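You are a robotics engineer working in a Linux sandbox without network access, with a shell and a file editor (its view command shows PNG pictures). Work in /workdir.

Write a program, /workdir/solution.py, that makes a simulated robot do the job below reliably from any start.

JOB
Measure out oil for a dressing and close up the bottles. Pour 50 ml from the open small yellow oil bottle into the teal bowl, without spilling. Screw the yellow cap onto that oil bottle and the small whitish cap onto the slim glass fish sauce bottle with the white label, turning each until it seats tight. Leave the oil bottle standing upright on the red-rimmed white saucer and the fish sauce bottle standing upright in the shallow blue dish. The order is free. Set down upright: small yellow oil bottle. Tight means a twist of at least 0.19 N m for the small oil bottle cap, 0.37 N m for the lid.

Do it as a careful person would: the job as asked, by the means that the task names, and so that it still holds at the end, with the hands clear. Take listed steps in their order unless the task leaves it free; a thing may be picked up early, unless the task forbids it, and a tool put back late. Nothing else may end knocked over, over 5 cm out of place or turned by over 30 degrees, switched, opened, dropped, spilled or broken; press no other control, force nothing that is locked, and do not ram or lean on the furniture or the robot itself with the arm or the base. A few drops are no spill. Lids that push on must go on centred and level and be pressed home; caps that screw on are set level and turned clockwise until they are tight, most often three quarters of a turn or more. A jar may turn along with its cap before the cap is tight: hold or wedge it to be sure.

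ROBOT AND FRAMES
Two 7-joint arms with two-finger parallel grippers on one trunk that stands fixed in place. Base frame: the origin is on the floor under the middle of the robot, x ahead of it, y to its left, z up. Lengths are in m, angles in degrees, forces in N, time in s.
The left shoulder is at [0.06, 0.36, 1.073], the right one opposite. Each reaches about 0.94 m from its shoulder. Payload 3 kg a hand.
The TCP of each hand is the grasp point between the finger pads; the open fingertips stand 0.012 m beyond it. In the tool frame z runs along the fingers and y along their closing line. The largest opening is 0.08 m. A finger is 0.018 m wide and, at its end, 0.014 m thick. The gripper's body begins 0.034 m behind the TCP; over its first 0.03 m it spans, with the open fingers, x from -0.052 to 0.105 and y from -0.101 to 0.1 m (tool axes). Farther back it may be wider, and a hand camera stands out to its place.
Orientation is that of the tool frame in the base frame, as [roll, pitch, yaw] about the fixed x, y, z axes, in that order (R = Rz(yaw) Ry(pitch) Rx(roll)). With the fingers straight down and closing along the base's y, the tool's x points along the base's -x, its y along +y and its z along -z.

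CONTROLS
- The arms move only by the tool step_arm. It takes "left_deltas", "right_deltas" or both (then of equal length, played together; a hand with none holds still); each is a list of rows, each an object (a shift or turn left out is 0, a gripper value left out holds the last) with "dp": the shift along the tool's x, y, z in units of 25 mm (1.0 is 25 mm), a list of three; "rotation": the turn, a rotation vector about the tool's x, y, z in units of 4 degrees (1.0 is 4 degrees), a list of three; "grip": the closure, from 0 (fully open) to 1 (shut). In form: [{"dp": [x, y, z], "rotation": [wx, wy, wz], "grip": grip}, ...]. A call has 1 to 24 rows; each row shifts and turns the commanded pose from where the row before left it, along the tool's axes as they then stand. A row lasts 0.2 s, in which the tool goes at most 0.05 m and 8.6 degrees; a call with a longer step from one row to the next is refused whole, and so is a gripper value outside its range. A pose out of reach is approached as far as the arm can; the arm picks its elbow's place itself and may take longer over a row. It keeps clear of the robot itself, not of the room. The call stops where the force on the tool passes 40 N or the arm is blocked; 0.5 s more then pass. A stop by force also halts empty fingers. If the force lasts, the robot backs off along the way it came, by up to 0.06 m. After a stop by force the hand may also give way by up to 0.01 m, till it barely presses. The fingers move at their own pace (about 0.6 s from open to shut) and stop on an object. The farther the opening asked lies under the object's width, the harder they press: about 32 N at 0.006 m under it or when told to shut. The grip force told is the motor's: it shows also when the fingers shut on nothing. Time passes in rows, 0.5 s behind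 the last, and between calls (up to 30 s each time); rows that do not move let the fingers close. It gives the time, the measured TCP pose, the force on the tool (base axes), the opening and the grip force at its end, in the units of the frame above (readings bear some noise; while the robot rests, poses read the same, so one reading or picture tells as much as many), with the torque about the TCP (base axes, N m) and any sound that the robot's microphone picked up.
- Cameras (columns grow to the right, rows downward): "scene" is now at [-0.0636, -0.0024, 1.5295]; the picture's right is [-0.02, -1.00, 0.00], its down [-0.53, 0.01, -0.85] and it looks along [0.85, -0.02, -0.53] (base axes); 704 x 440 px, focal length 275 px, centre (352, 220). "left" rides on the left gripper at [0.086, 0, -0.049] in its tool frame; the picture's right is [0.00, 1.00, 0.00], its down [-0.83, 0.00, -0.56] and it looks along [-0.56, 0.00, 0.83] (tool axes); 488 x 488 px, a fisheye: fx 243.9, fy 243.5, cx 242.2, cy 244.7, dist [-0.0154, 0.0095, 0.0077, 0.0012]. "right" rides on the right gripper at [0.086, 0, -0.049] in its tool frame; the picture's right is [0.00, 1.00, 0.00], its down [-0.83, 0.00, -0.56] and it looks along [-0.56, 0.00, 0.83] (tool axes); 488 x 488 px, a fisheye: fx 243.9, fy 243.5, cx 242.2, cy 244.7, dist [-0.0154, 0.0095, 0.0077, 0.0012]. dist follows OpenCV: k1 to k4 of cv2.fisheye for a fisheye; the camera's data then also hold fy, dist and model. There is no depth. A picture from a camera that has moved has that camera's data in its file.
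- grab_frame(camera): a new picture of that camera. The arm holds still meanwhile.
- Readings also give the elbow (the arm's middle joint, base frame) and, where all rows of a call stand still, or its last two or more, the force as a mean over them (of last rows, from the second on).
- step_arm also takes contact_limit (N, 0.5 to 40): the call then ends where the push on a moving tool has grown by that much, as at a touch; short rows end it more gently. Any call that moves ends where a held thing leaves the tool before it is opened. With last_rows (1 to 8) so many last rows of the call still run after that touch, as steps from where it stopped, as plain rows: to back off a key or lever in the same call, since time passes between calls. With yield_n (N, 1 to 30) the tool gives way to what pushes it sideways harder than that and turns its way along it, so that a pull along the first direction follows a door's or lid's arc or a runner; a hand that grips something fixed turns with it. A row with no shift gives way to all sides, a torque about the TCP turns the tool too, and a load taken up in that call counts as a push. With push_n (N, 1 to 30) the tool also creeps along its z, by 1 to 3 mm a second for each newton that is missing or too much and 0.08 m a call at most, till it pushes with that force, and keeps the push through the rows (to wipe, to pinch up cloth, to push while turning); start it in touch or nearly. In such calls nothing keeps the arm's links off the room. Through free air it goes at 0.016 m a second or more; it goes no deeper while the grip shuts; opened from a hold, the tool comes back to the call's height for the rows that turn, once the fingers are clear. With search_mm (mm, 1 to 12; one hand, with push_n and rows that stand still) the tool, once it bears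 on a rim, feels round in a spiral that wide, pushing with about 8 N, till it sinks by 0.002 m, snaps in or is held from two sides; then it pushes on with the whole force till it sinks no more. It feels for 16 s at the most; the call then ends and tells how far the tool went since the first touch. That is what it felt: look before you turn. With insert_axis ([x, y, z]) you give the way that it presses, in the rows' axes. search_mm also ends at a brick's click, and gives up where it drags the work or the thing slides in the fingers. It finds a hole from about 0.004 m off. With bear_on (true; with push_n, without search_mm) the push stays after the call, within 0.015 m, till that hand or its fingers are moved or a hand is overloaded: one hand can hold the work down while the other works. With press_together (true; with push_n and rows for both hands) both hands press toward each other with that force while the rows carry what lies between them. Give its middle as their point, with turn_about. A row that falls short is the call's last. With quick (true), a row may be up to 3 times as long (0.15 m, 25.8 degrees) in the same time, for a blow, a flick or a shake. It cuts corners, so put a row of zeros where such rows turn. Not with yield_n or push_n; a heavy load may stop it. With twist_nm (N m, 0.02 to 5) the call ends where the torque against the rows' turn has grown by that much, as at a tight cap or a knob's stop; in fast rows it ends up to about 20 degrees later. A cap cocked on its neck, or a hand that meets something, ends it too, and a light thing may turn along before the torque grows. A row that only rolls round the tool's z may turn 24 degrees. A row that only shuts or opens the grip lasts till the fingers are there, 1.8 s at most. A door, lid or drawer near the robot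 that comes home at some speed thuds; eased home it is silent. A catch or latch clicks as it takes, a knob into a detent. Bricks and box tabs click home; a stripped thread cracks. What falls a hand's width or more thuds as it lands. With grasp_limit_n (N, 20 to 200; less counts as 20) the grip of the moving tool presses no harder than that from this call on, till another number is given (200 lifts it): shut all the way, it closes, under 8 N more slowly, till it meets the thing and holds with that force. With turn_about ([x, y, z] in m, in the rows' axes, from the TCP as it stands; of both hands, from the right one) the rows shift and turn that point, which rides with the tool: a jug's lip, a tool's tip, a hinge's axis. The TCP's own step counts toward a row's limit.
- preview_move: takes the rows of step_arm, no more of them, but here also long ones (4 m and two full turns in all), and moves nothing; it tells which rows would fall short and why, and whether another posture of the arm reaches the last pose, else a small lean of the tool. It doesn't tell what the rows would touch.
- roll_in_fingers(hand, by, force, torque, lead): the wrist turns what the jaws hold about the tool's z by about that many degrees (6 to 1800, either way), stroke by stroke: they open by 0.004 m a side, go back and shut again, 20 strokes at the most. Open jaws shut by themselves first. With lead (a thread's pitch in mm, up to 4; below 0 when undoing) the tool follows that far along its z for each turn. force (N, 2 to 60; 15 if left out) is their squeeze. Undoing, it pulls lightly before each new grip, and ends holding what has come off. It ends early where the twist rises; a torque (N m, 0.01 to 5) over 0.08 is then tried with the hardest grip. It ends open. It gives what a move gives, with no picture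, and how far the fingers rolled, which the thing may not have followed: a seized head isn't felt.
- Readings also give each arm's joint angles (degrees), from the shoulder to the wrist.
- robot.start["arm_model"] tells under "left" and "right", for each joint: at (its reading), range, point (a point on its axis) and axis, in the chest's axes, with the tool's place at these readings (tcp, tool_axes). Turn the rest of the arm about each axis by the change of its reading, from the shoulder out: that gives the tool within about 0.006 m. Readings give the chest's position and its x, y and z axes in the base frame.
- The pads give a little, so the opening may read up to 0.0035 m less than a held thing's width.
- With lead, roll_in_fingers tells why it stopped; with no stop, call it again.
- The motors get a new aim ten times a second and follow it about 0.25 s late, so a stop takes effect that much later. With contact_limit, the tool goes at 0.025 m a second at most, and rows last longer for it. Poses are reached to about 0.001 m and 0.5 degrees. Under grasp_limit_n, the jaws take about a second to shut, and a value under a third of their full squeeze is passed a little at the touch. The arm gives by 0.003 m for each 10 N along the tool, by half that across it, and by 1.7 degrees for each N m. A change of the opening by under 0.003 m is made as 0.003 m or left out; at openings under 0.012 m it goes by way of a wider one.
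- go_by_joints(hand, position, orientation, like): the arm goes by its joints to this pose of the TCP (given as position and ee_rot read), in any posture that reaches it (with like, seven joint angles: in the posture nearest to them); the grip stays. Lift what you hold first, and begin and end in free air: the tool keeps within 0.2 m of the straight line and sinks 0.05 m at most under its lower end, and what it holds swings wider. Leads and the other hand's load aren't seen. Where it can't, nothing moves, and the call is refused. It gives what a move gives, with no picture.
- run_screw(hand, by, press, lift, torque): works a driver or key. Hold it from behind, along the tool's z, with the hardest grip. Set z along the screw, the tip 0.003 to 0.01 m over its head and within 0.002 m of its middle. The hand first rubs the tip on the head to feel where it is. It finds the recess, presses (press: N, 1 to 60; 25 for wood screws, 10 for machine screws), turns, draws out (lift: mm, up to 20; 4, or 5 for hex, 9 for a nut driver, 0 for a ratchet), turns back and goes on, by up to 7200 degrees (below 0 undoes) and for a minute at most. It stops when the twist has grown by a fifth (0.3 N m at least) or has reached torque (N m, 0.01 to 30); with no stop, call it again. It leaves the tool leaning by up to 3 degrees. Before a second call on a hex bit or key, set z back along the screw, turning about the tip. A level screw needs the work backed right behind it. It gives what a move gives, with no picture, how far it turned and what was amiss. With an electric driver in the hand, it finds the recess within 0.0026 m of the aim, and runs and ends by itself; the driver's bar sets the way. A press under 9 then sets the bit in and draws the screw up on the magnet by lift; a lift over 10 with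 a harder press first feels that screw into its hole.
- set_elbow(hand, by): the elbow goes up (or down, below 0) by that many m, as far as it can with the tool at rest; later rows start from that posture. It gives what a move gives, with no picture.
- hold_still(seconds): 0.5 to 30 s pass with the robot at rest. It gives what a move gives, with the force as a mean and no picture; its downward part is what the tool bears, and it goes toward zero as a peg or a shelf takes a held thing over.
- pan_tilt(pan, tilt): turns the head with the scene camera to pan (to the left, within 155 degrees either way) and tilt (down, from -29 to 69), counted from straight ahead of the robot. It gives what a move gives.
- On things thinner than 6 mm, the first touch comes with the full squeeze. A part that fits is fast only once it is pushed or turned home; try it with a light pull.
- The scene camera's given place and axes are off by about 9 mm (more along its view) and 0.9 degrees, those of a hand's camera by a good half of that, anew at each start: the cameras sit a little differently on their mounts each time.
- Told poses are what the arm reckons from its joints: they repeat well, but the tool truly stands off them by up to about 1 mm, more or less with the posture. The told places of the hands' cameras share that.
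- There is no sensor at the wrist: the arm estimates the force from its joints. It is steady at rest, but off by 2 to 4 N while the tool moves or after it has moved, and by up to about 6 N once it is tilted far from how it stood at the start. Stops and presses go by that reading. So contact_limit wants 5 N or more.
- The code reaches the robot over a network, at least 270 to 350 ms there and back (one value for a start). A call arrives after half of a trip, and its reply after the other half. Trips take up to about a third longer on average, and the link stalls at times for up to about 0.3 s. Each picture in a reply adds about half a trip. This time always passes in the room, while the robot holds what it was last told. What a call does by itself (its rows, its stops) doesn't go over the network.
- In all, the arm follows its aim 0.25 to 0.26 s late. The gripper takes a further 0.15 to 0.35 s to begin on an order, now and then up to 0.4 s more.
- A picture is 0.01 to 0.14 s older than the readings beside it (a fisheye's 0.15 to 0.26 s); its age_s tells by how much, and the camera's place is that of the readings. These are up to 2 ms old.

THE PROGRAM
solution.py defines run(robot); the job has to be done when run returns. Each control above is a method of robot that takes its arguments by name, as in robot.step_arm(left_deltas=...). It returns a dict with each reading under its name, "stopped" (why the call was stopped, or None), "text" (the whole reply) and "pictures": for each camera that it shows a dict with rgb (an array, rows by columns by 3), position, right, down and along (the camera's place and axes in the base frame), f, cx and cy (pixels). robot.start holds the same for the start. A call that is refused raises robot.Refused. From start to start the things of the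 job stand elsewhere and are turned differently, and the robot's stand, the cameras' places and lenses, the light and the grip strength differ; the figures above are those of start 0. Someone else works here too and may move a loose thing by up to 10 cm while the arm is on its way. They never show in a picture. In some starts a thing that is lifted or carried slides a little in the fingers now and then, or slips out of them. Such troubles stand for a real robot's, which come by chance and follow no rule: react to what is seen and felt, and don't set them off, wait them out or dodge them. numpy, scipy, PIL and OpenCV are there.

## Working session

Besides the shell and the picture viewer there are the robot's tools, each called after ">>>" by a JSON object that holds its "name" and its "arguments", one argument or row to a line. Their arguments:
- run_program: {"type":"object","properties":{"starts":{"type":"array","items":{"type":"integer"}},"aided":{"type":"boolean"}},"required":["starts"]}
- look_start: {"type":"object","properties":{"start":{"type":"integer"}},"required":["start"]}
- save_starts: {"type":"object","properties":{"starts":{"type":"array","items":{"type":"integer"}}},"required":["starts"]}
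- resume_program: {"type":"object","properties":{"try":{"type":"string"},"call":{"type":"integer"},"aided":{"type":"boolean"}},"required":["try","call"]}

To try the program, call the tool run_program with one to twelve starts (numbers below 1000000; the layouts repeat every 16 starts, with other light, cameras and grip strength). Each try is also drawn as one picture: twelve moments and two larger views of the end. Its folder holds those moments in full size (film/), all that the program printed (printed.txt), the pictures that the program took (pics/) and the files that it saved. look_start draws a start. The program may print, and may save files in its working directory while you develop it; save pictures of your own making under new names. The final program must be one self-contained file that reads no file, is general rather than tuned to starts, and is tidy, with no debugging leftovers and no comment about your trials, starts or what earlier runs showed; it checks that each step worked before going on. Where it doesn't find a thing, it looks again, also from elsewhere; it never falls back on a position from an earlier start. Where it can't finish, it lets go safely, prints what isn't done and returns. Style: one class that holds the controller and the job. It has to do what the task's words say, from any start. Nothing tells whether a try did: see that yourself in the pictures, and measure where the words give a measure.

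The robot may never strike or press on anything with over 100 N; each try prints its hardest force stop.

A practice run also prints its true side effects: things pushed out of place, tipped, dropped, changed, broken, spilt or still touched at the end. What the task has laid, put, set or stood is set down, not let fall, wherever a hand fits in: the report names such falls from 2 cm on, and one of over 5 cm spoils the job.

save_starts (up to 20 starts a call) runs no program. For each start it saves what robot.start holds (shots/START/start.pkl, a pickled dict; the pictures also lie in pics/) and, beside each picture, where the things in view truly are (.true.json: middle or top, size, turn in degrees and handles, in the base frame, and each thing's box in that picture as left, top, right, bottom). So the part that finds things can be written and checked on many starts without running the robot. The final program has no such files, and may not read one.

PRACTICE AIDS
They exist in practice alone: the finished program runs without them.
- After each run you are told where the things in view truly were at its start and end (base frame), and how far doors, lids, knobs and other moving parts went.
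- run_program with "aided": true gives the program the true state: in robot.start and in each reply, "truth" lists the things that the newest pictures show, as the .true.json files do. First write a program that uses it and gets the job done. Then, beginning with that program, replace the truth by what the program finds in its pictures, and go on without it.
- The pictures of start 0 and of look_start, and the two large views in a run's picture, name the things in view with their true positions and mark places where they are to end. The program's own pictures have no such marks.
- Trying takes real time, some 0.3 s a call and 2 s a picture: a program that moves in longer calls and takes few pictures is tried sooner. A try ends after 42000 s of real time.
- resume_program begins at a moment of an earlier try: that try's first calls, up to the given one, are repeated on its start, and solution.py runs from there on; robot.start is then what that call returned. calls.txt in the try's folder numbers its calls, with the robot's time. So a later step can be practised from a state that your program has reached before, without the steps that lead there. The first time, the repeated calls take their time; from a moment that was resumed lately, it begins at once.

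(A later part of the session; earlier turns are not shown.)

```bash
cd /workdir/src; cat i_steps.py
```

```text
    # ------------------------------------------------------------ bottles

    def approach(self, name, grip):
        """Brings level fingers down before a thing, watching all the way, and finds its exact place."""
        hand = grip["hand"]
        self.swing(hand, grip["high"])
        self.ways_out[hand] = self.side_way(hand, self.places[name], grip["heading"], grip["height"])
        for pose in self.ways_out[hand][-2:0:-1]:
            self.watch()
            self.move(hand, [pose])
        self.watch()
        pic = self.locate(hand, name)
        self.ways_out[hand] = self.side_way(hand, self.places[name], grip["heading"], grip["height"])
        return pic

    def take(self, name, grip):
        """Grips the bottle before a hand from the side."""
        hand, heading, height = grip["hand"], grip["heading"], grip["height"]
        self.move(hand, [side_pose(self.places[name], heading, LOOK_AT if name == "sauce" else height, 0.05)], 0.02)
        self.locate(hand, name)
        self.move(hand, [side_pose(self.places[name], heading, height, back) for back in (0.045, 0.003)], 0.015)
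        self.grip(hand, name, height)

    def set_down(self, name, grip, foot, heading):
        """Lowers a bottle till it stands at a place, lets go and draws back."""
        hand, height = grip["hand"], grip["height"]
        position, tool = side_pose(foot, heading, height)
        self.move(hand, [(at_height(position, self.pose(hand)[0][2] - 0.004), tool)], 0.015)
        reached = self.lower(hand, position[2] - 0.005, 7)
        self.places[name] = foot
        self.ways_out[hand] = self.side_way(hand, foot, heading, reached - foot[2])
        self.open(hand)
        self.move(hand, [side_pose(foot, heading, reached - foot[2], 0.05)], 0.015)

    def put_back(self, name, grip, way):
        """Takes a bottle that is still held back along its way, and sets it down where it was taken."""
        if self.holding[grip["hand"]]:
            self.move_back(grip["hand"], way, 0.02)
            self.set_down(name, grip, self.places[name], grip["heading"])

    def lifted_route(self, plan):
        """A plan's route, starting right over where the hand has gripped."""
        position, tool = self.pose(plan["hand"])
        return [(at_height(position, plan["route"][0][0][2]), tool)] + plan["route"][1:]

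    def convey(self, name, plan, stretches):
        """Moves a bottle along stretches of a way, checking on the other things and on its lie in the fingers after each."""
        hand = plan["hand"]

        def lie():
            foot, axis, share = oil_bottle_in_hand(in_tool_frame(self.view(hand), self.offsets[hand]), plan["height"])
            return foot + 0.17 * axis, share

        gripped, clear = lie() if name == "oil" else (None, 0.0)
        for stretch in stretches:
            self.move(hand, stretch, 0.02)
            self.watch()
            if clear > 0.35:
                shoulder, share = lie()
                slide, _, lean = abs(shoulder - gripped)
                if share < 0.45 * clear or slide > 0.01 or lean > 0.005:
                    raise RuntimeError("the oil bottle slid in the fingers")

    def carry(self, name, plan):
        """Carries a bottle to a free spot or onto its dish."""
        hand, target, onto = plan["hand"], plan["target"], plan["onto"]
        if onto:
            self.approach(onto, dict(plan, heading=plan["end"], high=plan["end_high"]))
            self.withdraw()
            target = self.places[onto] + DISH_BOTTOM * UP
        self.approach(name, plan)
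        self.take(name, plan)
        route = self.lifted_route(plan)
        try:
            self.convey(name, plan, [[pose] for pose in route])
        except RuntimeError:
            self.put_back(name, plan, route)
            raise
        if ("stand", name) not in self.to_do:
            self.to_do.append(("stand", name))
        self.set_down(name, plan, target, plan["end"])
        self.move(hand, self.ways_out[hand][:2])
        pic = self.locate(hand, name)
        if onto:
            middle, share = fit_place(without(pic, standing_balls(name, target)), onto, self.places[onto])
            if share < 0.25 or gap(middle, self.places[name]) > SHAPES[onto][1][0] - SHAPES[name][1][0] + 0.002:
                raise RuntimeError(f"the {TITLE[name]} doesn't stand in the middle of the {onto}")
            self.to_do.remove(("stand", name))

    # ------------------------------------------------------------ pouring

    def steady(self, plan):
        """Holds the standing oil bottle for a while, in case it rocks and the oil sloshes."""
        self.take("oil", plan)
        self.call("hold_still", seconds=6)
        self.open(plan["hand"])

    def gauge(self, plan, height):
        """Reads the oil's volume in the standing bottle, and books what the last dip let out."""
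        self.move(plan["hand"], [side_pose(self.places["oil"], plan["heading"], height, 0.045)], 0.02)
        level, contrast = oil_level(self.locate(plan["hand"], "oil"), self.places["oil"])
        if contrast < 0.04:
            self.steady(plan)
            raise RuntimeError("the oil's level can't be read")
        volume = oil_volume(level)
        if self.before_dip:
            self.poured, self.before_dip = self.poured + self.before_dip - volume, None
        return volume

    def dip(self, plan, volume, amount):
        """Takes the oil bottle, tilts it over the bowl for as long as an amount needs, and puts it back."""
        hand, tilts = plan["hand"], dip_tilts(volume, amount)
        tilted = partial(pouring_pose, self.places["bowl"], plan["facing"], plan["direction"])
        self.take("oil", plan)
        route = self.lifted_route(plan)
        leaning = [tilted(tilt) for tilt in np.linspace(0, tilts[0], 17)]
        try:
            self.convey("oil", plan, [route[:1], route[1:] + leaning[:1], leaning[1:]])
            self.before_dip, self.dips = volume, self.dips + 1
            stopped = self.follow(hand, [tilted(tilt) for tilt in tilts[1:]])
            if stopped:
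                raise RuntimeError(f"the pouring was stopped: {stopped}")
        finally:
            self.put_back("oil", plan, route + leaning)

    def pour(self, name, plan):
        """Pours in dips of shrinking size, reading the bottle's level after each."""
        level, _ = oil_level(self.approach(name, plan), self.places[name])
        height = np.clip(level - 0.046, 0.09, LOOK_AT + 0.01)
        while True:
            volume = self.gauge(plan, height)
            lacking = WANTED - self.poured
            if lacking < 2.5:
                break
            if self.dips >= 10:
                raise RuntimeError("the oil doesn't run as it should")
            self.dip(plan, volume, 0.6 * lacking + 0.2)
        self.to_do.remove(("pour", name))

    # ------------------------------------------------------------ caps

    def pick_cap(self, cap, hand, heading):
        """Grips a cap from above."""
        way = self.top_way(hand, self.places[cap] + CAP_GRIP * UP, down_axes(heading))
        self.swing(hand, inverse(self.arms[hand], DOWN_POSTURE[None], way[-1][0][None], way[-1][1][None], 25, 0.0)[0][0])
        self.ways_out[hand] = way
        self.watch()
        self.move(hand, way[1:2])
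        self.watch()
        self.locate(hand, cap)
        self.move(hand, [(self.places[cap] + (CAP_GRIP + 0.03) * UP, down_axes(heading))])
        self.locate(hand, cap)
        self.grip_cap(cap, hand, heading, 0.02)

    def grip_cap(self, cap, hand, heading, play):
        """Brings the fingers round a cap on the worktop, with so much play, and shuts them."""
        self.open(hand, 2 * RADIUS[cap] + play)
        self.move(hand, [(self.places[cap] + CAP_GRIP * UP, down_axes(heading))], 0.015)
        self.ways_out[hand] = self.top_way(hand, *self.pose(hand))
        self.grip(hand, cap)

    def shift_cap(self, cap, plan):
        """Takes a cap out of the way, to a free spot."""
        hand = plan["hand"]
        self.pick_cap(cap, hand, plan["heading"])
        way = self.cap_way(hand, cap, plan["heading"], plan["target"])
        try:
            self.move(hand, way, 0.03)
        except RuntimeError:
            if self.holding[hand]:
                self.move_back(hand, way, 0.03)
            raise
        finally:
            self.lay_down(cap, hand)

    def lay_down(self, cap, hand):
        """Lowers a cap that is still held onto the worktop."""
        if self.holding[hand]:
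            self.lower(hand, COUNTER + CAP_GRIP - 0.002, 6)
            self.places[cap] = at_height(self.pose(hand)[0], COUNTER)
            self.ways_out[hand] = self.top_way(hand, *self.pose(hand))

    def seat_cap(self, name, hand):
        """Sights the bottle's mouth from two sides and lowers the cap over it, feeling for it if need be."""
        def rim_at(rise, pic):
            slide = cap_slide(in_tool_frame(pic, self.offsets[hand]), CAP[name])
            return self.screwing_pose(hand, name, self.places[name], 0, rise + max(slide, 0))

        for roll in (90, 0):
            self.move(hand, [self.screwing_pose(hand, name, self.places[name], roll, 0.022)])
            pic = self.view(hand)
            self.places[name] = self.places[name] + neck_shift(pic, name, self.places[name])
        self.move(hand, [rim_at(0.008, pic)], 0.01)
        if self.lower(hand, rim_at(-SEATED - 0.003, pic)[0][2], 6) > rim_at(-0.005, pic)[0][2]:
            self.step(hand, [{}] * 3, push_n=8, search_mm=6)
            if self.pose(hand)[0][2] > rim_at(-0.005, self.view(hand))[0][2]:
                raise RuntimeError(f"the {CAP[name]} didn't go over the bottle's mouth")
        self.check_hold(hand)

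    def put_cap_on(self, name, plan):
        """Centres a cap in the fingers by a second grip, and brings it onto its bottle; if that fails, back to where it lay."""
        hand, cap = plan["hand"], CAP[name]
        self.pick_cap(cap, hand, plan["heading"])
        self.grip_cap(cap, hand, plan["heading"] - 90, 0.014)
        way = self.cap_way(hand, cap, plan["heading"] - 90, seat(name, self.places[name]))
        try:
            self.move(hand, way, 0.03)
            self.seat_cap(name, hand)
        except RuntimeError:
            if self.holding[hand]:
                position, tool = self.pose(hand)
                self.move(hand, [(position + 0.02 * UP, tool)])
                self.move_back(hand, way + [self.screwing_pose(hand, name, self.places[name], 0, 0.022)], 0.03)
                self.lay_down(cap, hand)
            raise
        del self.places[cap]
        self.caps_on.add(name)

    def tighten(self, name, hand):
        """Turns a cap in strokes till it twice resists a good deal more than the twist that counts as tight."""
        rolled = turned = 0.0

        def regrip(roll):
            self.ways_out[hand] = self.top_way(hand, *self.pose(hand))
            self.open(hand, 2 * RADIUS[CAP[name]] + 0.011)
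            self.roll(hand, roll - rolled, 20)
            self.ways_out[hand] = self.top_way(hand, *self.pose(hand))
            self.move(hand, [self.screwing_pose(hand, name, self.places[name], roll, -SEATED)])
            self.grip(hand, CAP[name])

        resisted = False
        for _ in range(8):
            regrip(0)
            stroke = dict(angle=70, step=5) if resisted else dict(angle=230, step=9.6, push_n=8)
            rolled, stopped = self.roll(hand, **stroke, twist_nm=TIGHT[name] + (0.12 if turned < 450 else 0.03))
            self.ways_out[hand] = self.top_way(hand, *self.pose(hand))
            turned += rolled
            before, resisted = resisted, "torque" in (stopped or "")
            if before and resisted and rolled < 30:
                if turned > 140:
                    return
                regrip(200)                      # fast so soon, it is cocked: undo it and start again
                rolled = 200 + self.roll(hand, -200, 9.6)[0]
                turned, resisted = 0.0, False
        raise RuntimeError(f"the {CAP[name]} doesn't get tight")

    def cap(self, name, plan):
        """Holds a bottle with one hand and screws its cap on with the other."""
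        hand = plan["hand"]
        self.approach(name, plan["grip"])
        self.take(name, plan["grip"])
        if name in self.caps_on:
            pose = self.screwing_pose(hand, name, self.places[name], 0, -SEATED)
            way = self.top_way(hand, *pose)
            self.ways_out[hand] = way
            self.open(hand, 2 * RADIUS[CAP[name]] + 0.011)
            self.move(hand, way[::-1] + [pose])
        else:
            self.put_cap_on(name, plan)
        self.tighten(name, hand)
        self.to_do.remove(("cap", name))

    # ------------------------------------------------------------ the whole job

    def due(self):
        """For each bottle's next part of the job, if its things have been found, the planner."""
        planners = {}
        for name in CAP:
            part = next((part for part in self.to_do if part[1] == name), None)
            if part and self.tries[part] < 9:
                needed, planner = {
                    "pour": ("bowl", partial(self.plan_pour)),
                    "cap": (CAP[name], partial(self.plan_capping, name)),
                    "stand": (STAND[name], partial(self.plan_carry, name, self.places.get(STAND[name]), STAND[name]))}[part[0]]
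                if not {*CAP, needed, "saucer"} & self.missing:
                    planners[part] = planner
        return planners

    def next_step(self):
        """The plan for a step that is due and has room, or for one that makes room."""
        planners = sorted(self.due().items(), key=lambda item: item[0] != self.at_hand)
        best = dict(rating=0.0)
        for part, planner in planners:
            best = max(best, dict(planner(), part=part), key=lambda plan: plan["rating"])
            if best["rating"] > (0.35 if part == self.at_hand else 0.7):
                break
        floor = 1.7 * best["rating"]
        for part, planner in planners:
            plan = floor < 0.6 and self.tries[part] < 5 and self.plan_clearing(planner, part[1], floor)
            if plan:
                best, floor = dict(plan, part=part), plan["rating"]
        if "step" not in best:
            raise RuntimeError(f"not found: {', '.join(sorted(self.missing))}" if self.missing else "no way to go on")
        self.at_hand = best["part"]
        self.tries[self.at_hand] += 1
        return best

    def run(self):
        idle = 0
        while idle < 3:
            idle, self.entry = idle + 1, None
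            try:
                self.withdraw()
                if not self.to_do or self.bumps > 2:
                    break
                self.survey()
                plan = self.next_step()
                idle = 0
                plan["step"](plan["name"], plan)
            except RuntimeError as trouble:
                print(f"Trouble: {trouble}.")
                self.failed_entries += [self.entry] if self.entry else []
        print(f"About {self.poured:.0f} ml of oil are in the bowl.")
        for job, name in self.to_do:
            print("Not done:", {"pour": "pouring the oil", "cap": f"screwing the cap tight on the {TITLE[name]}",
                                "stand": f"standing the {TITLE[name]} on the {STAND[name]}"}[job])


def run(robot):
    Job(robot).run()
```

```bash
cd /workdir/src; cat h_look.py
```

```text
    # ------------------------------------------------------------ looking

    def view(self, camera):
        """A new picture, in which what the arms and their bottles cover counts as not shown."""
        raw = self.call("grab_frame", camera=camera)["pictures"][camera]
        pic = with_layers(placed(raw, self.offsets.get(camera)), self.casts[camera])
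        if camera == "scene":
            pic["axes"] = turn(self.scene_turn) @ pic["axes"]
        for hand in HANDS:
            balls = arm_balls(self.arms[hand], self.angles(hand)[None])[0]
            if hand == camera:
                balls = np.delete(balls, range(4, len(HAND_BALLS)), 0)
            elif self.holding[hand] in CAP:
                position, tool = self.pose(hand)
                balls = np.vstack([balls, carried(bottle_balls(self.holding[hand]), position[None], tool[None])[0]])
            pic = without(pic, balls + [0, 0, 0, 0.004])
        return pic

    def views(self):
        return [self.view(camera) for camera in ("scene", *HANDS) if not self.holding.get(camera)]

    def past_bottles(self, pic, name):
        """A picture in which the bottles that may hide a thing count as not shown."""
        balls = [standing_balls(other, place) + [0, 0, 0, 0.004] for other, place in self.but(name).items()
                 if other in CAP and (name not in self.places or gap(place, pic["position"]) < gap(self.places[name], pic["position"]) + 0.15)]
        return without(pic, np.reshape(balls, (-1, 4)))

    def match(self, name, pics, feet):
        """How well a thing matches each picture at each of these places, how much that counts, and which places are in plain view."""
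        scores, in_view = np.stack([likeness(self.past_bottles(pic, name), name, feet) for pic in pics], 1)
        for other, place in self.but(STAND.get(name), *self.holding.values()).items():
            if RADIUS[other] > RADIUS[name]:
                scores *= np.linalg.norm((feet - place)[:, :2], axis=1) > RADIUS[name] + RADIUS[other] - 0.02
        distances = cdist([pic["position"] for pic in pics], feet)
        weights = np.maximum(in_view, 0.05) / (0.05 + distances ** 2)
        return scores * ramp(in_view, 0, 0.05), weights / weights.sum(0), np.any((in_view > 0.9) & (distances < 0.85), 0)

    def note(self, name, place, pics):
        """Notes where a thing was found; a large thing's place is bettered by its outlines in the hand cameras' pictures."""
        on_stand = STAND.get(name) in self.places and gap(place, self.places[STAND[name]]) < 0.04
        place = at_height(place, COUNTER + DISH_BOTTOM * on_stand)
        fits = [(*fit_place(pic, name, place), np.linalg.norm(place - pic["position"])) for pic in pics
                if "dist" in pic and RADIUS[name] > 0.03]
        fits = [(foot, distance ** -2) for foot, share, distance in fits if share > 0.6 and gap(foot, place) < 0.025]
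        self.places[name] = np.average([place] + [foot for foot, _ in fits], 0, [2.0] + [weight for _, weight in fits])
        self.missing.discard(name)

    def search(self, pics):
        """Looks for the missing things all over the worktop, the plainest first."""
        for name in ("bowl", "oil", "dish", "saucer", "sauce", "oil cap", "sauce cap"):
            if name not in self.missing:
                continue
            if self.inward is None:
                feet = grid_around(np.array([0.7, 0.1, COUNTER]), 0.9, 0.01)
                feet = feet[(feet[:, 0] > 0.3) & (feet[:, 0] < 1.15)]
            else:
                feet = grid_around(at_height(np.mean(list(self.places.values()), 0), COUNTER), 0.75, 0.005)
                feet = feet[(self.depth(feet) > 0.012) & (self.depth(feet) < 0.47)]
                if name != "saucer" and "saucer" in self.places:
                    feet = feet[self.room(np.c_[feet, np.zeros(len(feet))][:, None], {}) > 0]
            scores, weights, _ = self.match(name, pics, feet)
            score = np.sum(scores * weights, 0)
            if name in self.places:
                score += 0.1 * (np.linalg.norm(feet - self.places[name], axis=1) < 0.13)
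            if score.max() > 0.42:
                self.note(name, feet[score.argmax()], pics)
            if name == "dish" and self.inward is None:
                return

    def track(self, pics):
        """Looks for each thing around its last place. Returns those that were moved, and those not seen at all."""
        moved, gone = [], []
        settled = [thing for name in CAP if ("stand", name) not in self.to_do for thing in (name, STAND[name])]
        for name, place in self.but(*self.missing, *self.holding.values(), *settled).items():
            feet = grid_around(place, 0.125, 0.004)
            feet = np.vstack([place, feet[self.depth(feet) > min(0.01, self.depth(place) - 0.01)]])
            scores, weights, plain = self.match(name, pics, feet)
            score = np.sum(scores * weights, 0)
            sights = np.array([[place - pic["position"]] for pic in pics])
            in_line = np.linalg.norm(np.cross(feet - place, unit(sights)), axis=2) < 0.009 + 0.015 * np.linalg.norm(sights, axis=2)
            stayed = max(scores.max(1, where=in_line, initial=-1) @ weights[:, 0],
                         score[np.linalg.norm(feet - place, axis=1) < 0.018].max(), -1 if plain[0] else 0.5)
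            if score.max() > max(0.45, stayed + 0.2 + 0.1 * self.moves[name]):
                self.note(name, feet[score.argmax()], pics)
                self.moves[name] += 1
                moved.append(name)
            elif stayed < 0.15 - 0.1 * self.moves[name]:
                self.moves[name] += 1
                gone.append(name)
        return moved, gone

    def watch(self):
        """Checks, in the midst of a step, that the things still stand where the plan took them to be."""
        moved, gone = self.track(self.views())
        if moved or gone:
            raise RuntimeError(f"the {TITLE[(moved + gone)[0]]} is no longer where it was")

    def locate(self, hand, name):
        """Finds a thing's exact place from near by. Returns the picture."""
        pic, place = self.past_bottles(self.view(hand), name), self.places[name]
        feet = grid_around(place, 0.03, 0.002)
        scores = likeness(pic, name, feet)[0]
        likeliest = feet[np.argmax(scores - np.linalg.norm(feet - place, axis=1))]
        foot, share = max((fit_place(pic, name, start) for start in (place, likeliest)), key=lambda fit: fit[1])
        labelled = name == "sauce" and np.any(scores[np.linalg.norm(feet - foot, axis=1) < 0.01] > 0.45)
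        if share < (0.45 if name == "oil" else 0.15 if labelled else 0.35):
            self.missing.add(name)
            raise RuntimeError(f"the {TITLE[name]} can't be made out where it should be")
        self.places[name] = foot
        if gap(foot, place) > 0.022:
            raise RuntimeError(f"the {TITLE[name]} is no longer where it was")
        return pic

    def peek(self):
        """Pictures from above the worktop's edge, at places all along it."""
        pics, along = [], np.cross(UP, self.inward)
        middle = np.mean(list(self.places.values()), 0) @ along
        for hand, sides in zip(HANDS, ((0.35, 0.1), (-0.35, -0.1))):
            for side in sides:
                spot = at_height((self.edge + 0.03) * self.inward + (middle + side) * along, HOVER)
                shoulder = at_height(self.arms[hand]["point"][1], HOVER)
                position = shoulder + (spot - shoulder) * min(1, 0.6 / gap(spot, shoulder))
                tool = down_axes(heading_of(spot + 0.15 * self.inward - position))
                angles, margin = inverse(self.arms[hand], self.rests[hand][None], position[None], tool[None], 25, 0.0)
                if margin[0] > 4 and room_to_balls(arm_balls(self.arms[hand], angles), self.resting_balls(OTHER[hand]))[0] > 0.04:
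                    self.swing(hand, angles[0])
                    pics.append(self.view(hand))
            self.withdraw()
        return pics

    def get_bearings(self):
        """Finds the worktop's edge by the plainest things on it, and takes the arms to rest. Returns the pictures."""
        pics = [self.view(hand) for hand in HANDS]
        self.search(pics)
        if len(self.places) < 3:
            self.search(pics + [self.view("scene")])
        if not self.places:
            raise RuntimeError("none of the things is in sight")
        self.inward, self.edge = find_edge(pics, np.array(list(self.places.values())))
        self.choose_rests()
        for hand in HANDS:
            self.ways_out[hand] = []
        self.withdraw()
        return pics

    def align_scene(self):
        """Turns the scene camera's axes till its picture agrees with the things' places."""
        pic = self.view("scene")
        pic.update({layer: cv2.GaussianBlur(pic[layer], (0, 0), 1.5) for layer in ("teal", "blue", "oil", "rim", "pale", "body")})

        def mismatch(vector):
            turned = dict(pic, axes=turn(vector) @ pic["axes"])
            return -sum(likeness(turned, name, place[None])[0][0] for name, place in self.places.items())

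        self.scene_turn = self.scene_turn + descend(mismatch, np.zeros(3), 0.8)

    def survey(self):
        """Brings all places up to date, with the arms at rest."""
        first = self.inward is None
        pics = self.get_bearings() + [self.view(hand) for hand in HANDS] if first else self.views()
        self.missing.update(self.track(pics)[1])
        if first:
            self.search(pics)
            self.align_scene()
        if self.missing:
            self.search(pics + self.peek())
        if "bowl" not in self.missing:
            self.note("bowl", self.places["bowl"], pics)
```

```bash
cd /workdir/runs/043_start501; ls pics | grep png | tr '\n' ' '; cat ../../dev/common.py; cat ../../dev/replay.py; cat ../../build.sh; sed -n 1,90p calls.txt | tr '\n' ';'
```

```text
000_left.png 000_right.png 000_scene.png 001_left.png 002_right.png 006_left.png 007_right.png 008_scene.png 011_scene.png 012_left.png 013_right.png 015_scene.png 016_left.png 017_right.png 019_scene.png 020_left.png 021_right.png 023_scene.png 024_left.png 025_right.png 026_left.png 028_left.png 031_left.png 034_left.png 037_scene.png 038_right.png 039_left.png 041_scene.png 042_right.png 043_left.png 046_scene.png 047_right.png 048_left.png 061_left.png 063_left.png 074_scene.png 075_left.png 076_right.png 079_scene.png 080_left.png 081_right.png 083_scene.png 084_left.png 085_right.png 087_scene.png 088_left.png 089_right.png 091_scene.png 092_left.png 093_right.png 094_left.png 096_left.png 098_left.png 102_left.png 104_scene.png 105_right.png 106_left.png 108_scene.png 109_right.png 110_left.png 112_scene.png 113_right.png 114_left.png 125_left.png 127_left.png 131_left.png 138_scene.png 139_left.png 140_right.png 142_left.png 144_left.png 148_right.png 150_right.png 154_scene.png 155_left.png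 156_right.png 158_scene.png 159_left.png 160_right.png 162_scene.png 163_left.png 164_right.png 166_scene.png 167_left.png 168_right.png 169_right.png 171_right.png 173_right.png 176_right.png 179_scene.png 180_left.png 181_right.png 183_scene.png 184_left.png 185_right.png 187_scene.png 188_left.png 189_right.png 199_right.png 201_right.png 204_right.png 207_scene.png 208_left.png 209_right.png 220_scene.png 221_left.png 222_right.png 224_scene.png 225_left.png 226_right.png 228_scene.png 229_left.png 230_right.png 232_scene.png 233_left.png 234_right.png 236_scene.png 237_left.png 238_right.png 239_left.png 241_left.png 243_left.png 246_left.png 248_scene.png 249_right.png 250_left.png 252_scene.png 253_right.png 254_left.png 256_scene.png 257_right.png 258_left.png 272_left.png 277_scene.png 278_left.png 279_right.png 281_left.png 283_left.png 286_right.png 288_right.png 291_scene.png 292_left.png 293_right.png 295_left.png 297_left.png 300_right.png 302_right.png 304_scene.png 305_left.png 306_right.png 308_left.png 310_left.png 313_right.png 315_right.png import sys,glob,json,pickle,re,numpy as np,cv2
np.set_printoptions(precision=4,suppress=True,linewidth=200)
src=''.join(open(f).read()+'\n' for f in sorted(glob.glob('/workdir/src/[a-z]_*.py')))
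exec(compile(src,'/tmp/all_src.py','exec'))
import linecache; linecache.cache['/tmp/all_src.py']=(len(src),None,src.splitlines(True),'/tmp/all_src.py')
from cam import loadpic,save
def shot(s):
    d=pickle.load(open(f'/workdir/shots/{s}/start.pkl','rb'))
    T={}
    for c in ('scene','left','right'):
        for t in json.load(open(f'/workdir/shots/{s}/pics/000_{c}.true.json'))['things']: T[t['name']]=t
    return d,T
def grid_show(ims,cols,f='/tmp/m.png'):
    H=max(i.shape[0] for i in ims);W=max(i.shape[1] for i in ims)
    out=np.zeros(((len(ims)+cols-1)//cols*H,cols*W,3),np.uint8)
    for k,i in enumerate(ims):
        if i.ndim==2: i=np.dstack([i]*3)
        out[k//cols*H:k//cols*H+i.shape[0],k%cols*W:k%cols*W+i.shape[1]]=i
    cv2.imwrite(f,out[:,:,::-1])
from common import *
import types,os
from devjob import TN
LAY=pickle.load(open('/workdir/dev/layouts.pkl','rb'))
def true_places(l):
    P,n,dist=LAY[l%16]; P=dict(P); T={}; side=np.cross(UP,n)
    for q in (l%16,l%16+16): T.update(shot(q)[1])
    for k in TN:
        if TN[k] in T: P[k]=at_height(T[TN[k]]['centre'],COUNTER)
    if 'lid' not in T: P['sauce cap']=P['oil cap']-0.039*n-0.33*side
    return P
def records(run):
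    out=[]
    with open(f'/workdir/runs/{run}/views.pkl','rb') as f:
        try:
            while 1: out.append(pickle.load(f))
        except EOFError: pass
    fs=sorted((f for f in glob.glob(f'/workdir/runs/{run}/pics/*.png') if '/000_' not in f),key=lambda f:int(os.path.basename(f).split('_')[0]))
    for r,f in zip(out,fs):
        r['file']=f
        for h in HANDS: r['arms'][h]['side']=SIDE[h]
    return out
def job_at(r):
    j=Job.__new__(Job); vars(j).update({k:(v.copy() if hasattr(v,'copy') else v) for k,v in r.items()}); return j
def pic_of(r):
    j=job_at(r); j.call=lambda *a,**k:{'pictures':{r['camera']:loadpic(r['file'])}}; return j.view(r['camera'])
#!/bin/bash
cd /workdir; python - "$1" <<'P'
import glob,sys
out=''
for f in sorted(glob.glob('src/[a-z]_*.py')):
    t=open(f).read().strip('\n'); out+=('' if not out else '\n' if t.startswith('    ') else '\n\n')+t+'\n'
if sys.argv[1]=='dev': out+=open('dev/tail.py').read()
open('solution.py','w').write(out)
P
python -m pyflakes solution.py 2>/dev/null; python -c "import solution" && wc -l solution.py
1 1.2 s grab_frame;2 1.7 s grab_frame;3 5.4 s go_by_joints;4 8.6 s go_by_joints;5 9.0 s grab_frame;6 9.6 s grab_frame;7 11.8 s grab_frame;8 17.4 s go_by_joints;9 17.6 s grab_frame;10 18.2 s grab_frame;11 18.8 s grab_frame;12 20.5 s step_arm;13 20.8 s grab_frame;14 21.4 s grab_frame;15 21.9 s grab_frame;16 23.8 s step_arm;17 24.1 s grab_frame;18 24.7 s grab_frame;19 25.2 s grab_frame;20 27.1 s step_arm;21 27.4 s grab_frame;22 28.0 s grab_frame;23 28.5 s grab_frame;24 29.3 s grab_frame;25 31.2 s step_arm;26 31.5 s grab_frame;27 32.9 s step_arm;28 33.2 s grab_frame;29 35.1 s step_arm;30 37.3 s step_arm;31 37.6 s grab_frame;32 39.3 s step_arm;33 39.6 s grab_frame;34 40.2 s grab_frame;35 40.9 s grab_frame;36 43.2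 s step_arm;37 43.5 s grab_frame;38 44.1 s grab_frame;39 44.8 s grab_frame;40 49.0 s step_arm;41 49.4 s grab_frame;42 49.9 s grab_frame;43 50.6 s grab_frame;44 54.9 s step_arm;45 60.2 s step_arm;46 61.2 s step_arm;47 66.4 s step_arm;48 67.8 s step_arm;49 69.4 s step_arm;50 71.1 s step_arm;51 72.1 s step_arm;52 72.4 s grab_frame;53 73.7 s step_arm;54 74.0 s grab_frame;55 75.9 s step_arm;56 78.3 s step_arm;57 85.1 s hold_still;58 86.5 s step_arm;59 88.2 s step_arm;60 91.8 s step_arm;61 95.8 s go_by_joints;62 96.0 s grab_frame;63 96.6 s grab_frame;64 97.1 s grab_frame;65 102.4 s go_by_joints;66 102.7 s grab_frame;67 103.3 s grab_frame;68 103.8 s grab_frame;69 105.5 s step_arm;70 105.8 s grab_frame;71 106.4 s grab_frame;72 107.0 s grab_frame;73 109.0 s step_arm;74 109.3 s grab_frame;75 109.9 s grab_frame;76 110.4 s grab_frame;77 112.3 s step_arm;78 112.6 s grab_frame;79 113.1 s grab_frame;80 113.7 s grab_frame;81 114.4 s grab_frame;82 116.3 s step_arm;83 116.6 s grab_frame;84 117.9 s step_arm;85 118.3 s grab_frame;86 120.1 s step_arm;87 122.1 s step_arm;88 122.5 s grab_frame;89 124.1 s step_arm;90 124.5 s grab_frame;
```

```bash
cd /workdir/src; cat f_job.py
```

```text
# ---------------------------------------------------------------- the job

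class Job:
    """Measures out the oil, caps both bottles and stands them on their dishes.

    Every step starts and ends with both hands empty and at rest. A step that meets trouble raises
    RuntimeError, lets go on its way out, and is planned anew after a fresh look round.
    """

    def __init__(self, robot):
        self.robot = robot
        self.state = dict(robot.start)
        self.arms = {hand: arm_model(robot.start, hand) for hand in HANDS}
        pictures = robot.start["pictures"]
        self.casts = {camera: colour_cast(raw) for camera, raw in pictures.items()}
        self.offsets = {hand: camera_offset(pictures[hand], self.opening(hand))[0] for hand in HANDS}
        self.scene_turn = np.zeros(3)            # how far the scene camera's axes are off
        self.inward, self.edge = None, None      # the worktop's front edge
        self.rests = {}                          # each arm's joint angles at rest
        self.ways_out = {}                       # for each hand at work, the poses that lead it clear
        self.holding = dict.fromkeys(HANDS)
        self.places = {}                         # the foot of each thing on the worktop
        self.missing = set(SHAPES)               # things that have to be looked for everywhere
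        self.moves = Counter()                   # how often each thing seemed to have been moved
        self.caps_on = set()                     # bottles that wear their cap, tight or not
        self.tries = Counter()                   # how many steps were spent on each part of the job
        self.entry = None                        # the hand and the posture of the last swing
        self.failed_entries = []                 # those after which a step met trouble
        self.bumps = 0                           # how often a move through free air was stopped
        self.at_hand = None                      # the part that the last step was for
        self.poured, self.dips = 0.0, 0
        self.before_dip = None                   # the oil's volume before a dip that is not yet measured
        self.to_do = [("pour", "oil"), ("cap", "oil"), ("stand", "oil"), ("cap", "sauce"), ("stand", "sauce")]

    # ------------------------------------------------------------ planning
    # A rating tells how much room a motion leaves, to things and to the joints' limits:
    # 1 and more is ample, 0 and less is none.

    def depth(self, place):
        """How far a place lies behind the worktop's front edge."""
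        return place @ self.inward - self.edge

    def but(self, *names):
        return {name: place for name, place in self.places.items() if name not in names}

    def resting_balls(self, hand):
        return arm_balls(self.arms[hand], self.rests[hand][None])[0]

    def rest_pose(self, hand):
        tcp, tool, _, _ = forward(self.arms[hand], self.rests[hand][None])
        return tcp[0], tool[0]

    def choose_rests(self):
        """Rest postures: high before the worktop, well apart, the cameras facing the things."""
        middle = np.mean(list(self.places.values()), 0)
        for hand, arm in self.arms.items():
            position = at_height(arm["point"][1] + 0.4 * towards(heading_of(self.inward) + 8 * SIDE[hand]), HOVER + 0.03)
            tool = down_axes(heading_of(middle - position), 18)
            self.rests[hand] = inverse(arm, DOWN_POSTURE[None], position[None], tool[None], 40, 0.0)[0][0]

    def room(self, balls, places):
        """Least distance from each row of balls to the things and to what stands behind, beside and over them."""
        saucer = self.places["saucer"]
        where = np.stack([self.depth(balls[..., :3]), (balls[..., :3] - saucer) @ np.cross(UP, self.inward),
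                          balls[..., 2] - COUNTER], -1)
        blocks = [([FREE_DEPTH, -9, 0], [9, -0.125, 0.29]),
                  ([max(FREE_DEPTH, self.depth(saucer) + 0.1), -0.125, 0], [9, 9, 0.29]),
                  ([FREE_DEPTH + 0.03, 0.125, 0], [9, 9, 0.42]),
                  ([0.21, 0.22, 0], [9, 9, 0.12]),
                  ([0.04, 0.31, 0], [9, 9, 0.35]),
                  ([0.28, -9, 0.53], [9, 9, 9])]
        apart = [np.linalg.norm(where - np.clip(where, low, high), axis=-1) for low, high in blocks]
        return np.minimum((np.min(apart, 0) - balls[..., 3]).min(1), room_to_things(balls, places))

    def rate_postures(self, hand, angles, places, others=None):
        balls = arm_balls(self.arms[hand], angles)
        others = np.vstack([TRUNK_BALLS, self.resting_balls(OTHER[hand]) if others is None else others])
        body = balls[:, 4:]
        above = np.hypot(np.minimum(self.depth(body[..., :3]) + 0.02, 0), np.maximum(body[..., 2] - COUNTER, 0))
        return np.min([self.room(balls, places) / 0.03, room_to_balls(balls, others) / 0.04,
                       ((above - body[..., 3]).min(1) - 0.004) / 0.006], 0)

    def rate(self, hand, angles, paths, places, others=None, load=None, onto=None, fresh=False):
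        """Ratings of paths that are followed from the given joint angles, and the angles at their ends.

        A load is a carried bottle, which may come near the thing named by onto. With fresh, the
        angles only suggest the kind of posture for the first pose.
        """
        ratings = np.full(len(paths), 1.6)
        angles = np.array(np.broadcast_to(angles, (len(paths), 7)))
        for k in range(len(paths[0]) if paths else 0):
            live = np.flatnonzero(ratings > 0)
            if not len(live):
                break
            tcp, tool = (np.array([paths[i][k][part] for i in live]) for part in (0, 1))
            steps, swivel = (25, 0.0) if fresh and k == 0 else (8, 1.0)
            angles[live], margin = inverse(self.arms[hand], angles[live], tcp, tool, steps, swivel)
            found = [ratings[live], (margin - 4) / 16, self.rate_postures(hand, angles[live], places, others)]
            if load:
                around = {name: place for name, place in places.items() if name != onto}
                found.append(self.room(carried(bottle_balls(load), tcp, tool), around) / 0.015)
            ratings[live] = np.min(found, 0)
        return ratings, angles

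    def rate_swing(self, hand, angles, places, others=None):
        """Ratings of the ways by joints between these angles and the rest posture; low where they have often led to trouble."""
        postures = [angles + share * (self.rests[hand] - angles) for share in (0.15, 0.3, 0.5, 0.7, 0.85)]
        failures = sum(abs(angles - posture).max(1) < 14 for arm, posture in self.failed_entries if arm == hand)
        ratings = np.min([self.rate_postures(hand, posture, places, others) for posture in postures], 0) - 0.5
        return np.minimum(ratings, 2.0 * 0.45 ** failures)

    def side_way(self, hand, foot, heading, height):
        """The way out of a side grip: back, up, and toward the worktop's edge."""
        position, tool = side_pose(foot, heading, height, STAND_OFF)
        above = at_height(position, HOVER)
        front = above - self.inward * max(min(self.depth(above) - 0.05, gap(above, self.arms[hand]["point"][1]) - 0.52), 0)
        way = [position, at_height(position, COUNTER + LOOK_AT), at_height(0.8 * above + 0.2 * front, HOVER - 0.16),
               at_height((above + front) / 2, HOVER - 0.07), front]
        return [(position, tool) for position in way]

    def rate_side_ways(self, hand, angles, foot, headings, height, places, others=None, fresh=False):
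        """Ratings of the ways from side grips to rest, and the joint angles at the grips and high up."""
        grips = [side_pose(foot, heading, height) for heading in headings]
        at_grip, low = self.rate(hand, angles, [[grip] for grip in grips], places, others, fresh=fresh)
        ways = [self.side_way(hand, foot, heading, height) for heading in headings]
        on_way, high = self.rate(hand, low, ways, places)
        return np.min([at_grip, on_way, self.rate_swing(hand, high, places)], 0), low, high

    def side_grips(self, hand, foot, height, places, others=None):
        """The ways to grip a bottle from the side, best first."""
        headings = np.repeat(heading_of(self.inward) + np.arange(-100, 101, 10), len(SIDE_POSTURES))
        seeds = np.tile(SIDE_POSTURES, (len(headings) // len(SIDE_POSTURES), 1))
        ratings, low, high = self.rate_side_ways(hand, seeds, foot, headings, height, places, others, fresh=True)
        return [dict(rating=ratings[i], hand=hand, heading=headings[i], height=height, angles=low[i], high=high[i])
                for i in np.argsort(-ratings) if ratings[i] > 0]

    def routes(self, start, end, lift):
        """Ways for a hand with a bottle from one pose to over another, each with what speaks against it."""
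        for rise, bend, cost in ((lift, 0, 0), (lift, 0.07, 0.15), (0.095, 0, 0.3), (0.095, 0.1, 0.4), (0.21, 0, 0.7)):
            z = max(start[0][2] + rise, end[0][2])
            middle = between(start, end, 2)[0]
            middle = middle[0] - bend * self.inward, middle[1]
            yield [(at_height(position, z), tool) for position, tool in (start, middle, end)], cost

    def plan_carry(self, name, target, onto=None):
        """The best way to carry a bottle to a place with one hand."""
        source, places, height, best = self.places[name], self.but(name), CARRY_AT[name], NO_PLAN
        for hand in HANDS:
            ends = self.side_grips(hand, target, height, places)[:8]
            grips = self.side_grips(hand, source, height, places)[:8] if ends else []
            options = [dict(grip, route=route, end=end["heading"], cost=cost + abs(end["heading"] - grip["heading"]) / 400)
                       for grip in grips for end in ends if grip["angles"][4] * end["angles"][4] > 0
                       for route, cost in self.routes(side_pose(source, grip["heading"], height),
                                                      side_pose(target, end["heading"], height), LIFT[name])]
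            if options:
                ratings, angles = self.rate(hand, [o["angles"] for o in options],
                                            [spaced(o["route"], 4) for o in options], places, load=name, onto=onto)
                leaving, _, highs = self.rate_side_ways(hand, angles, target, [o["end"] for o in options], height, places)
                options = [dict(option, end_high=high) for option, high in zip(options, highs)]
                best = best_of([best] + rated(options, ratings, leaving))
        return dict(best, step=self.carry, name=name, target=target, onto=onto)

    def plan_pour(self):
        """The best way to take the oil bottle and tilt it over the bowl."""
        source, places, bowl, options = self.places["oil"], self.but("oil"), self.places["bowl"], []
        for hand in HANDS:
            grips = self.side_grips(hand, source, CARRY_AT["oil"], places)[:8]
            tilts = [dict(facing=facing, direction=facing + skew, angles=seed, rating=9, cost=abs(abs(skew) - 35) / 100)
                     for facing in heading_of(self.inward) + np.arange(-90, 91, 10) for skew in (-48, -35, -22, 22, 35, 48)
                     for seed in SIDE_POSTURES if any(seed[4] * grip["angles"][4] > 0 for grip in grips)]

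            def rate_tilting(options, angles, fresh):
                paths = [[pouring_pose(bowl, o["facing"], o["direction"], tilt) for tilt in (0, 20, 35, 50, 63, 76, 89)]
                         for o in options]
                return self.rate(hand, angles, paths, places, load="oil", onto="bowl", fresh=fresh)[0]

            if not tilts:
                continue
            tilts = sorted(rated(tilts, rate_tilting(tilts, [t["angles"] for t in tilts], True)), key=worth)[-14:]
            pairs = [dict(grip, facing=tilt["facing"], direction=tilt["direction"], route=route,
                          cost=tilt["cost"] + cost + gap(route[0][0], route[-1][0]) + abs(tilt["facing"] - grip["heading"]) / 400)
                     for grip in grips for tilt in tilts if grip["angles"][4] * tilt["angles"][4] > 0
                     for route, cost in self.routes(side_pose(source, grip["heading"], grip["height"]),
                                                    pouring_pose(bowl, tilt["facing"], tilt["direction"], 0), LIFT["oil"])]
            ratings, angles = self.rate(hand, [p["angles"] for p in pairs], [spaced(p["route"], 3) for p in pairs],
                                        places, load="oil")
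            options += rated(pairs, ratings, rate_tilting(pairs, angles, False))
        return dict(best_of(options), step=self.pour, name="oil")

    def top_way(self, hand, position, tool):
        """The way out of a grip from above: up, and on toward the shoulder as far as the reach demands."""
        shoulder, way = self.arms[hand]["point"][1], []
        for z, stretch in ((position[2] + 0.03, 9), (max(position[2] + 0.04, COUNTER + 0.13), 0.71), (COUNTER + 0.31, 0.7)):
            reach = np.sqrt(stretch ** 2 - (z + 0.207 - shoulder[2]) ** 2) + 0.088
            way.append((at_height(shoulder + (position - shoulder) * min(1, reach / gap(position, shoulder)), z), tool))
        return way

    def own_heading(self, hand, place):
        return heading_of(place - self.arms[hand]["point"][1])

    def screwing_pose(self, hand, name, foot, roll, rise=0.0):
        """Pose of a hand whose cap is so high over a bottle's mouth, rolled clockwise from where it is wound back."""
        return (foot + (HEIGHT[name] + CAP_GRIP + rise) * UP,
                down_axes(self.own_heading(hand, foot) + WOUND_BACK[hand] - roll))

    def cap_way(self, hand, cap, heading, target):
        """The way of a cap, from where a hand with this heading has gripped it to over a place."""
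        end = self.own_heading(hand, target) + WOUND_BACK[hand] - 90
        up = self.top_way(hand, self.places[cap] + CAP_GRIP * UP, down_axes(heading))
        down = self.top_way(hand, target + CAP_GRIP * UP, down_axes(end))[::-1]
        return up + [(up[-1][0] + share * (down[0][0] - up[-1][0]), down_axes(heading + share * (end - heading)))
                     for share in (0.33, 0.67)] + down

    def plan_pick(self, hand, cap, target, places, others=None):
        """The best way to pick up a cap and take it to a spot, or with a quarter turn that centres it to over a bottle."""
        source, to_bottle = self.places[cap], target[2] > COUNTER + 0.1
        headings, rolls = self.own_heading(hand, source) + np.arange(-105, 196, 15), (0, 30, 60, 90) if to_bottle else (0,)
        paths = [[(source + CAP_GRIP * UP, down_axes(heading - roll)) for roll in rolls] for heading in headings]
        ways_down = [self.top_way(hand, *path[0])[::-1] for path in paths]
        on_top, angles = self.rate(hand, DOWN_POSTURE, [way[:1] for way in ways_down], places, others, fresh=True)
        ways_on = [self.cap_way(hand, cap, heading - rolls[-1], target) for heading in headings]
        paths = [down[1:] + path + (on[:-2] if to_bottle else on + [(target + CAP_GRIP * UP, on[-1][1])])
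                 for down, path, on in zip(ways_down, paths, ways_on)]
        options = [dict(rating=9.0, heading=heading, cost=(headings[-1] - heading) / 1500) for heading in headings]
        return best_of(rated(options, on_top, self.rate_swing(hand, angles, places, others),
                             self.rate(hand, angles, paths, places, others)[0]))

    def free_spots(self, name):
        """Places near the front of the worktop where a thing can stand with room around it."""
        along = np.cross(UP, self.inward)
        spots = [(self.edge + depth) * self.inward + side * along + COUNTER * UP
                 for depth in np.arange(RADIUS[name] + 0.025, 0.2, 0.03)
                 for side in np.arange(self.places["dish"] @ along - 0.02, self.places["saucer"] @ along, 0.03)]
        return [spot for spot in spots
                if all(gap(spot, place) > RADIUS[name] + RADIUS[other] + 0.025 for other, place in self.but(name).items())]

    def plan_capping(self, name):
        """The best grips for holding a bottle and screwing its cap on, or the carry to a spot that suits both arms better."""
        here, places, best, options = self.places[name], self.but(name), NO_PLAN, []
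        spots = [here] + self.free_spots(name)
        for hand in HANDS:
            paths = [self.top_way(hand, *self.screwing_pose(hand, name, spot, 90, -SEATED))[::-1]
                     + [self.screwing_pose(hand, name, spot, roll, -SEATED) for roll in (45, 0, 60, 120, 180, 240)] for spot in spots]
            ratings, angles = self.rate(hand, DOWN_POSTURE, paths, places, TRUNK_BALLS, fresh=True)
            options += [dict(rating=rating, hand=hand, spot=spot, arm=arm_balls(self.arms[hand], a[None])[0, WRIST_BALLS:],
                             cost=0.0 if spot is here else 0.3 + gap(spot, here) / 2)
                        for rating, spot, a in zip(ratings, spots, angles)]
        for option in sorted(options, key=lambda o: o["cost"] - min(o["rating"], 1)):
            hand, holder, spot = option["hand"], OTHER[option["hand"]], option["spot"]

            def still_best(plan):
                option["rating"] = min(option["rating"], plan["rating"], 1.1)
                return option["rating"] > 0 and worth(option) > worth(best) + 0.05

            def pick_past(others):
                if CAP[name] not in places:
                    return dict(rating=9.0, cost=0.0)
                return self.plan_pick(hand, CAP[name], seat(name, spot), self.but(CAP[name]) | {name: spot}, others)

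            grips = self.side_grips(holder, spot, HOLD_AT[name], places, option["arm"])[:5] if still_best(option) else []
            if not grips or not still_best(grips[0]) or not still_best(pick_past(TRUNK_BALLS)):
                continue
            picks = [pick_past(arm_balls(self.arms[holder], grip["angles"][None])[0]) for grip in grips]
            pick = best_of([dict(pick, grip=grip, rating=min(pick["rating"], grip["rating"])) for pick, grip in zip(picks, grips)])
            if not still_best(pick):
                continue
            plan = dict(pick, step=self.cap, name=name, hand=hand) if spot is here else self.plan_carry(name, spot)
            if still_best(plan):
                best = dict(plan, rating=option["rating"], cost=option["cost"])
        return best

    def plan_move(self, thing, spot):
        """The best way to take a bottle or a cap to a free spot."""
        if thing in CAP:
            return self.plan_carry(thing, spot)
        picks = [dict(self.plan_pick(hand, thing, spot, self.but(thing)), hand=hand) for hand in HANDS]
        return dict(best_of(picks), step=self.shift_cap, name=thing, target=spot)

    def supposing(self, thing, spot, planner):
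        """The rating that a planner would come to if a thing stood at a spot, or were gone (None)."""
        places, self.places = self.places, self.but(thing) | ({} if spot is None else {thing: spot})
        rating = planner()["rating"]
        self.places = places
        return rating

    def roomy_spots(self, thing):
        """A few free spots, well apart, that are farthest from the other things."""
        spots = []
        for spot in sorted(self.free_spots(thing), key=lambda spot: gap(spot, self.places[thing]) / 5
                           - min(0.14, *(gap(spot, place) - RADIUS[other] for other, place in self.but(thing).items()))):
            if all(gap(spot, other) > 0.07 for other in spots + [self.places[thing]]):
                spots.append(spot)
        return spots[:8]

    def plan_clearing(self, planner, name, floor, further=True):
        """A move of a bottle or a cap after which a planner rates its step with the named thing over floor.

        With further, it may also be a move that only makes way for such a move.
        """
        best = dict(NO_PLAN, rating=floor)
        loose = {*CAP, *CAP.values()} & set(self.but(*self.missing))
        for thing in sorted(loose, key=lambda thing: (not thing.startswith(name), thing)):
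            at_most = 0.7 if thing == name else min(0.7, self.supposing(thing, None, planner) - 0.1)
            for spot in self.roomy_spots(thing) if (thing, planner.func) != (name, self.plan_capping) else []:
                onward = self.supposing(thing, spot, planner) if best["rating"] < at_most else 0
                if onward > best["rating"] + 0.05:
                    mover = partial(self.plan_move, thing, spot)
                    move = mover()
                    if further and move["rating"] < 0.35:
                        move = self.plan_clearing(mover, thing, max(move["rating"] + 0.2, 0), False) or move
                    best = max(best, dict(move, rating=min(move["rating"], onward)), key=lambda plan: plan["rating"])
        return best if "step" in best else None
```

```bash
cd /workdir/dev; cat > show.py <<'P'
import sys,cv2,numpy as np
run=sys.argv[1]; cols=int(sys.argv[2]); sc=float(sys.argv[3]); ims=[]
for n in sys.argv[4:]:
    im=cv2.imread(f'/workdir/runs/{run}/pics/{n}.png')
    im=cv2.resize(im,None,fx=sc,fy=sc,interpolation=cv2.INTER_AREA)
    cv2.putText(im,n,(4,14),0,0.5,(0,255,0),1); ims.append(im)
H=max(i.shape[0] for i in ims);W=max(i.shape[1] for i in ims)
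out=np.zeros(((len(ims)+cols-1)//cols*H,cols*W,3),np.uint8)
for k,i in enumerate(ims): out[k//cols*H:k//cols*H+i.shape[0],k%cols*W:k%cols*W+i.shape[1]]=i
cv2.imwrite('/tmp/m.png',out)
P
python show.py 043_start501 4 0.75 031_left 034_left 048_left 061_left 063_left 098_left 102_left 114_left 125_left 127_left 131_left 173_right 176_right 189_right 199_right 204_right
```

```text
(no output)
```

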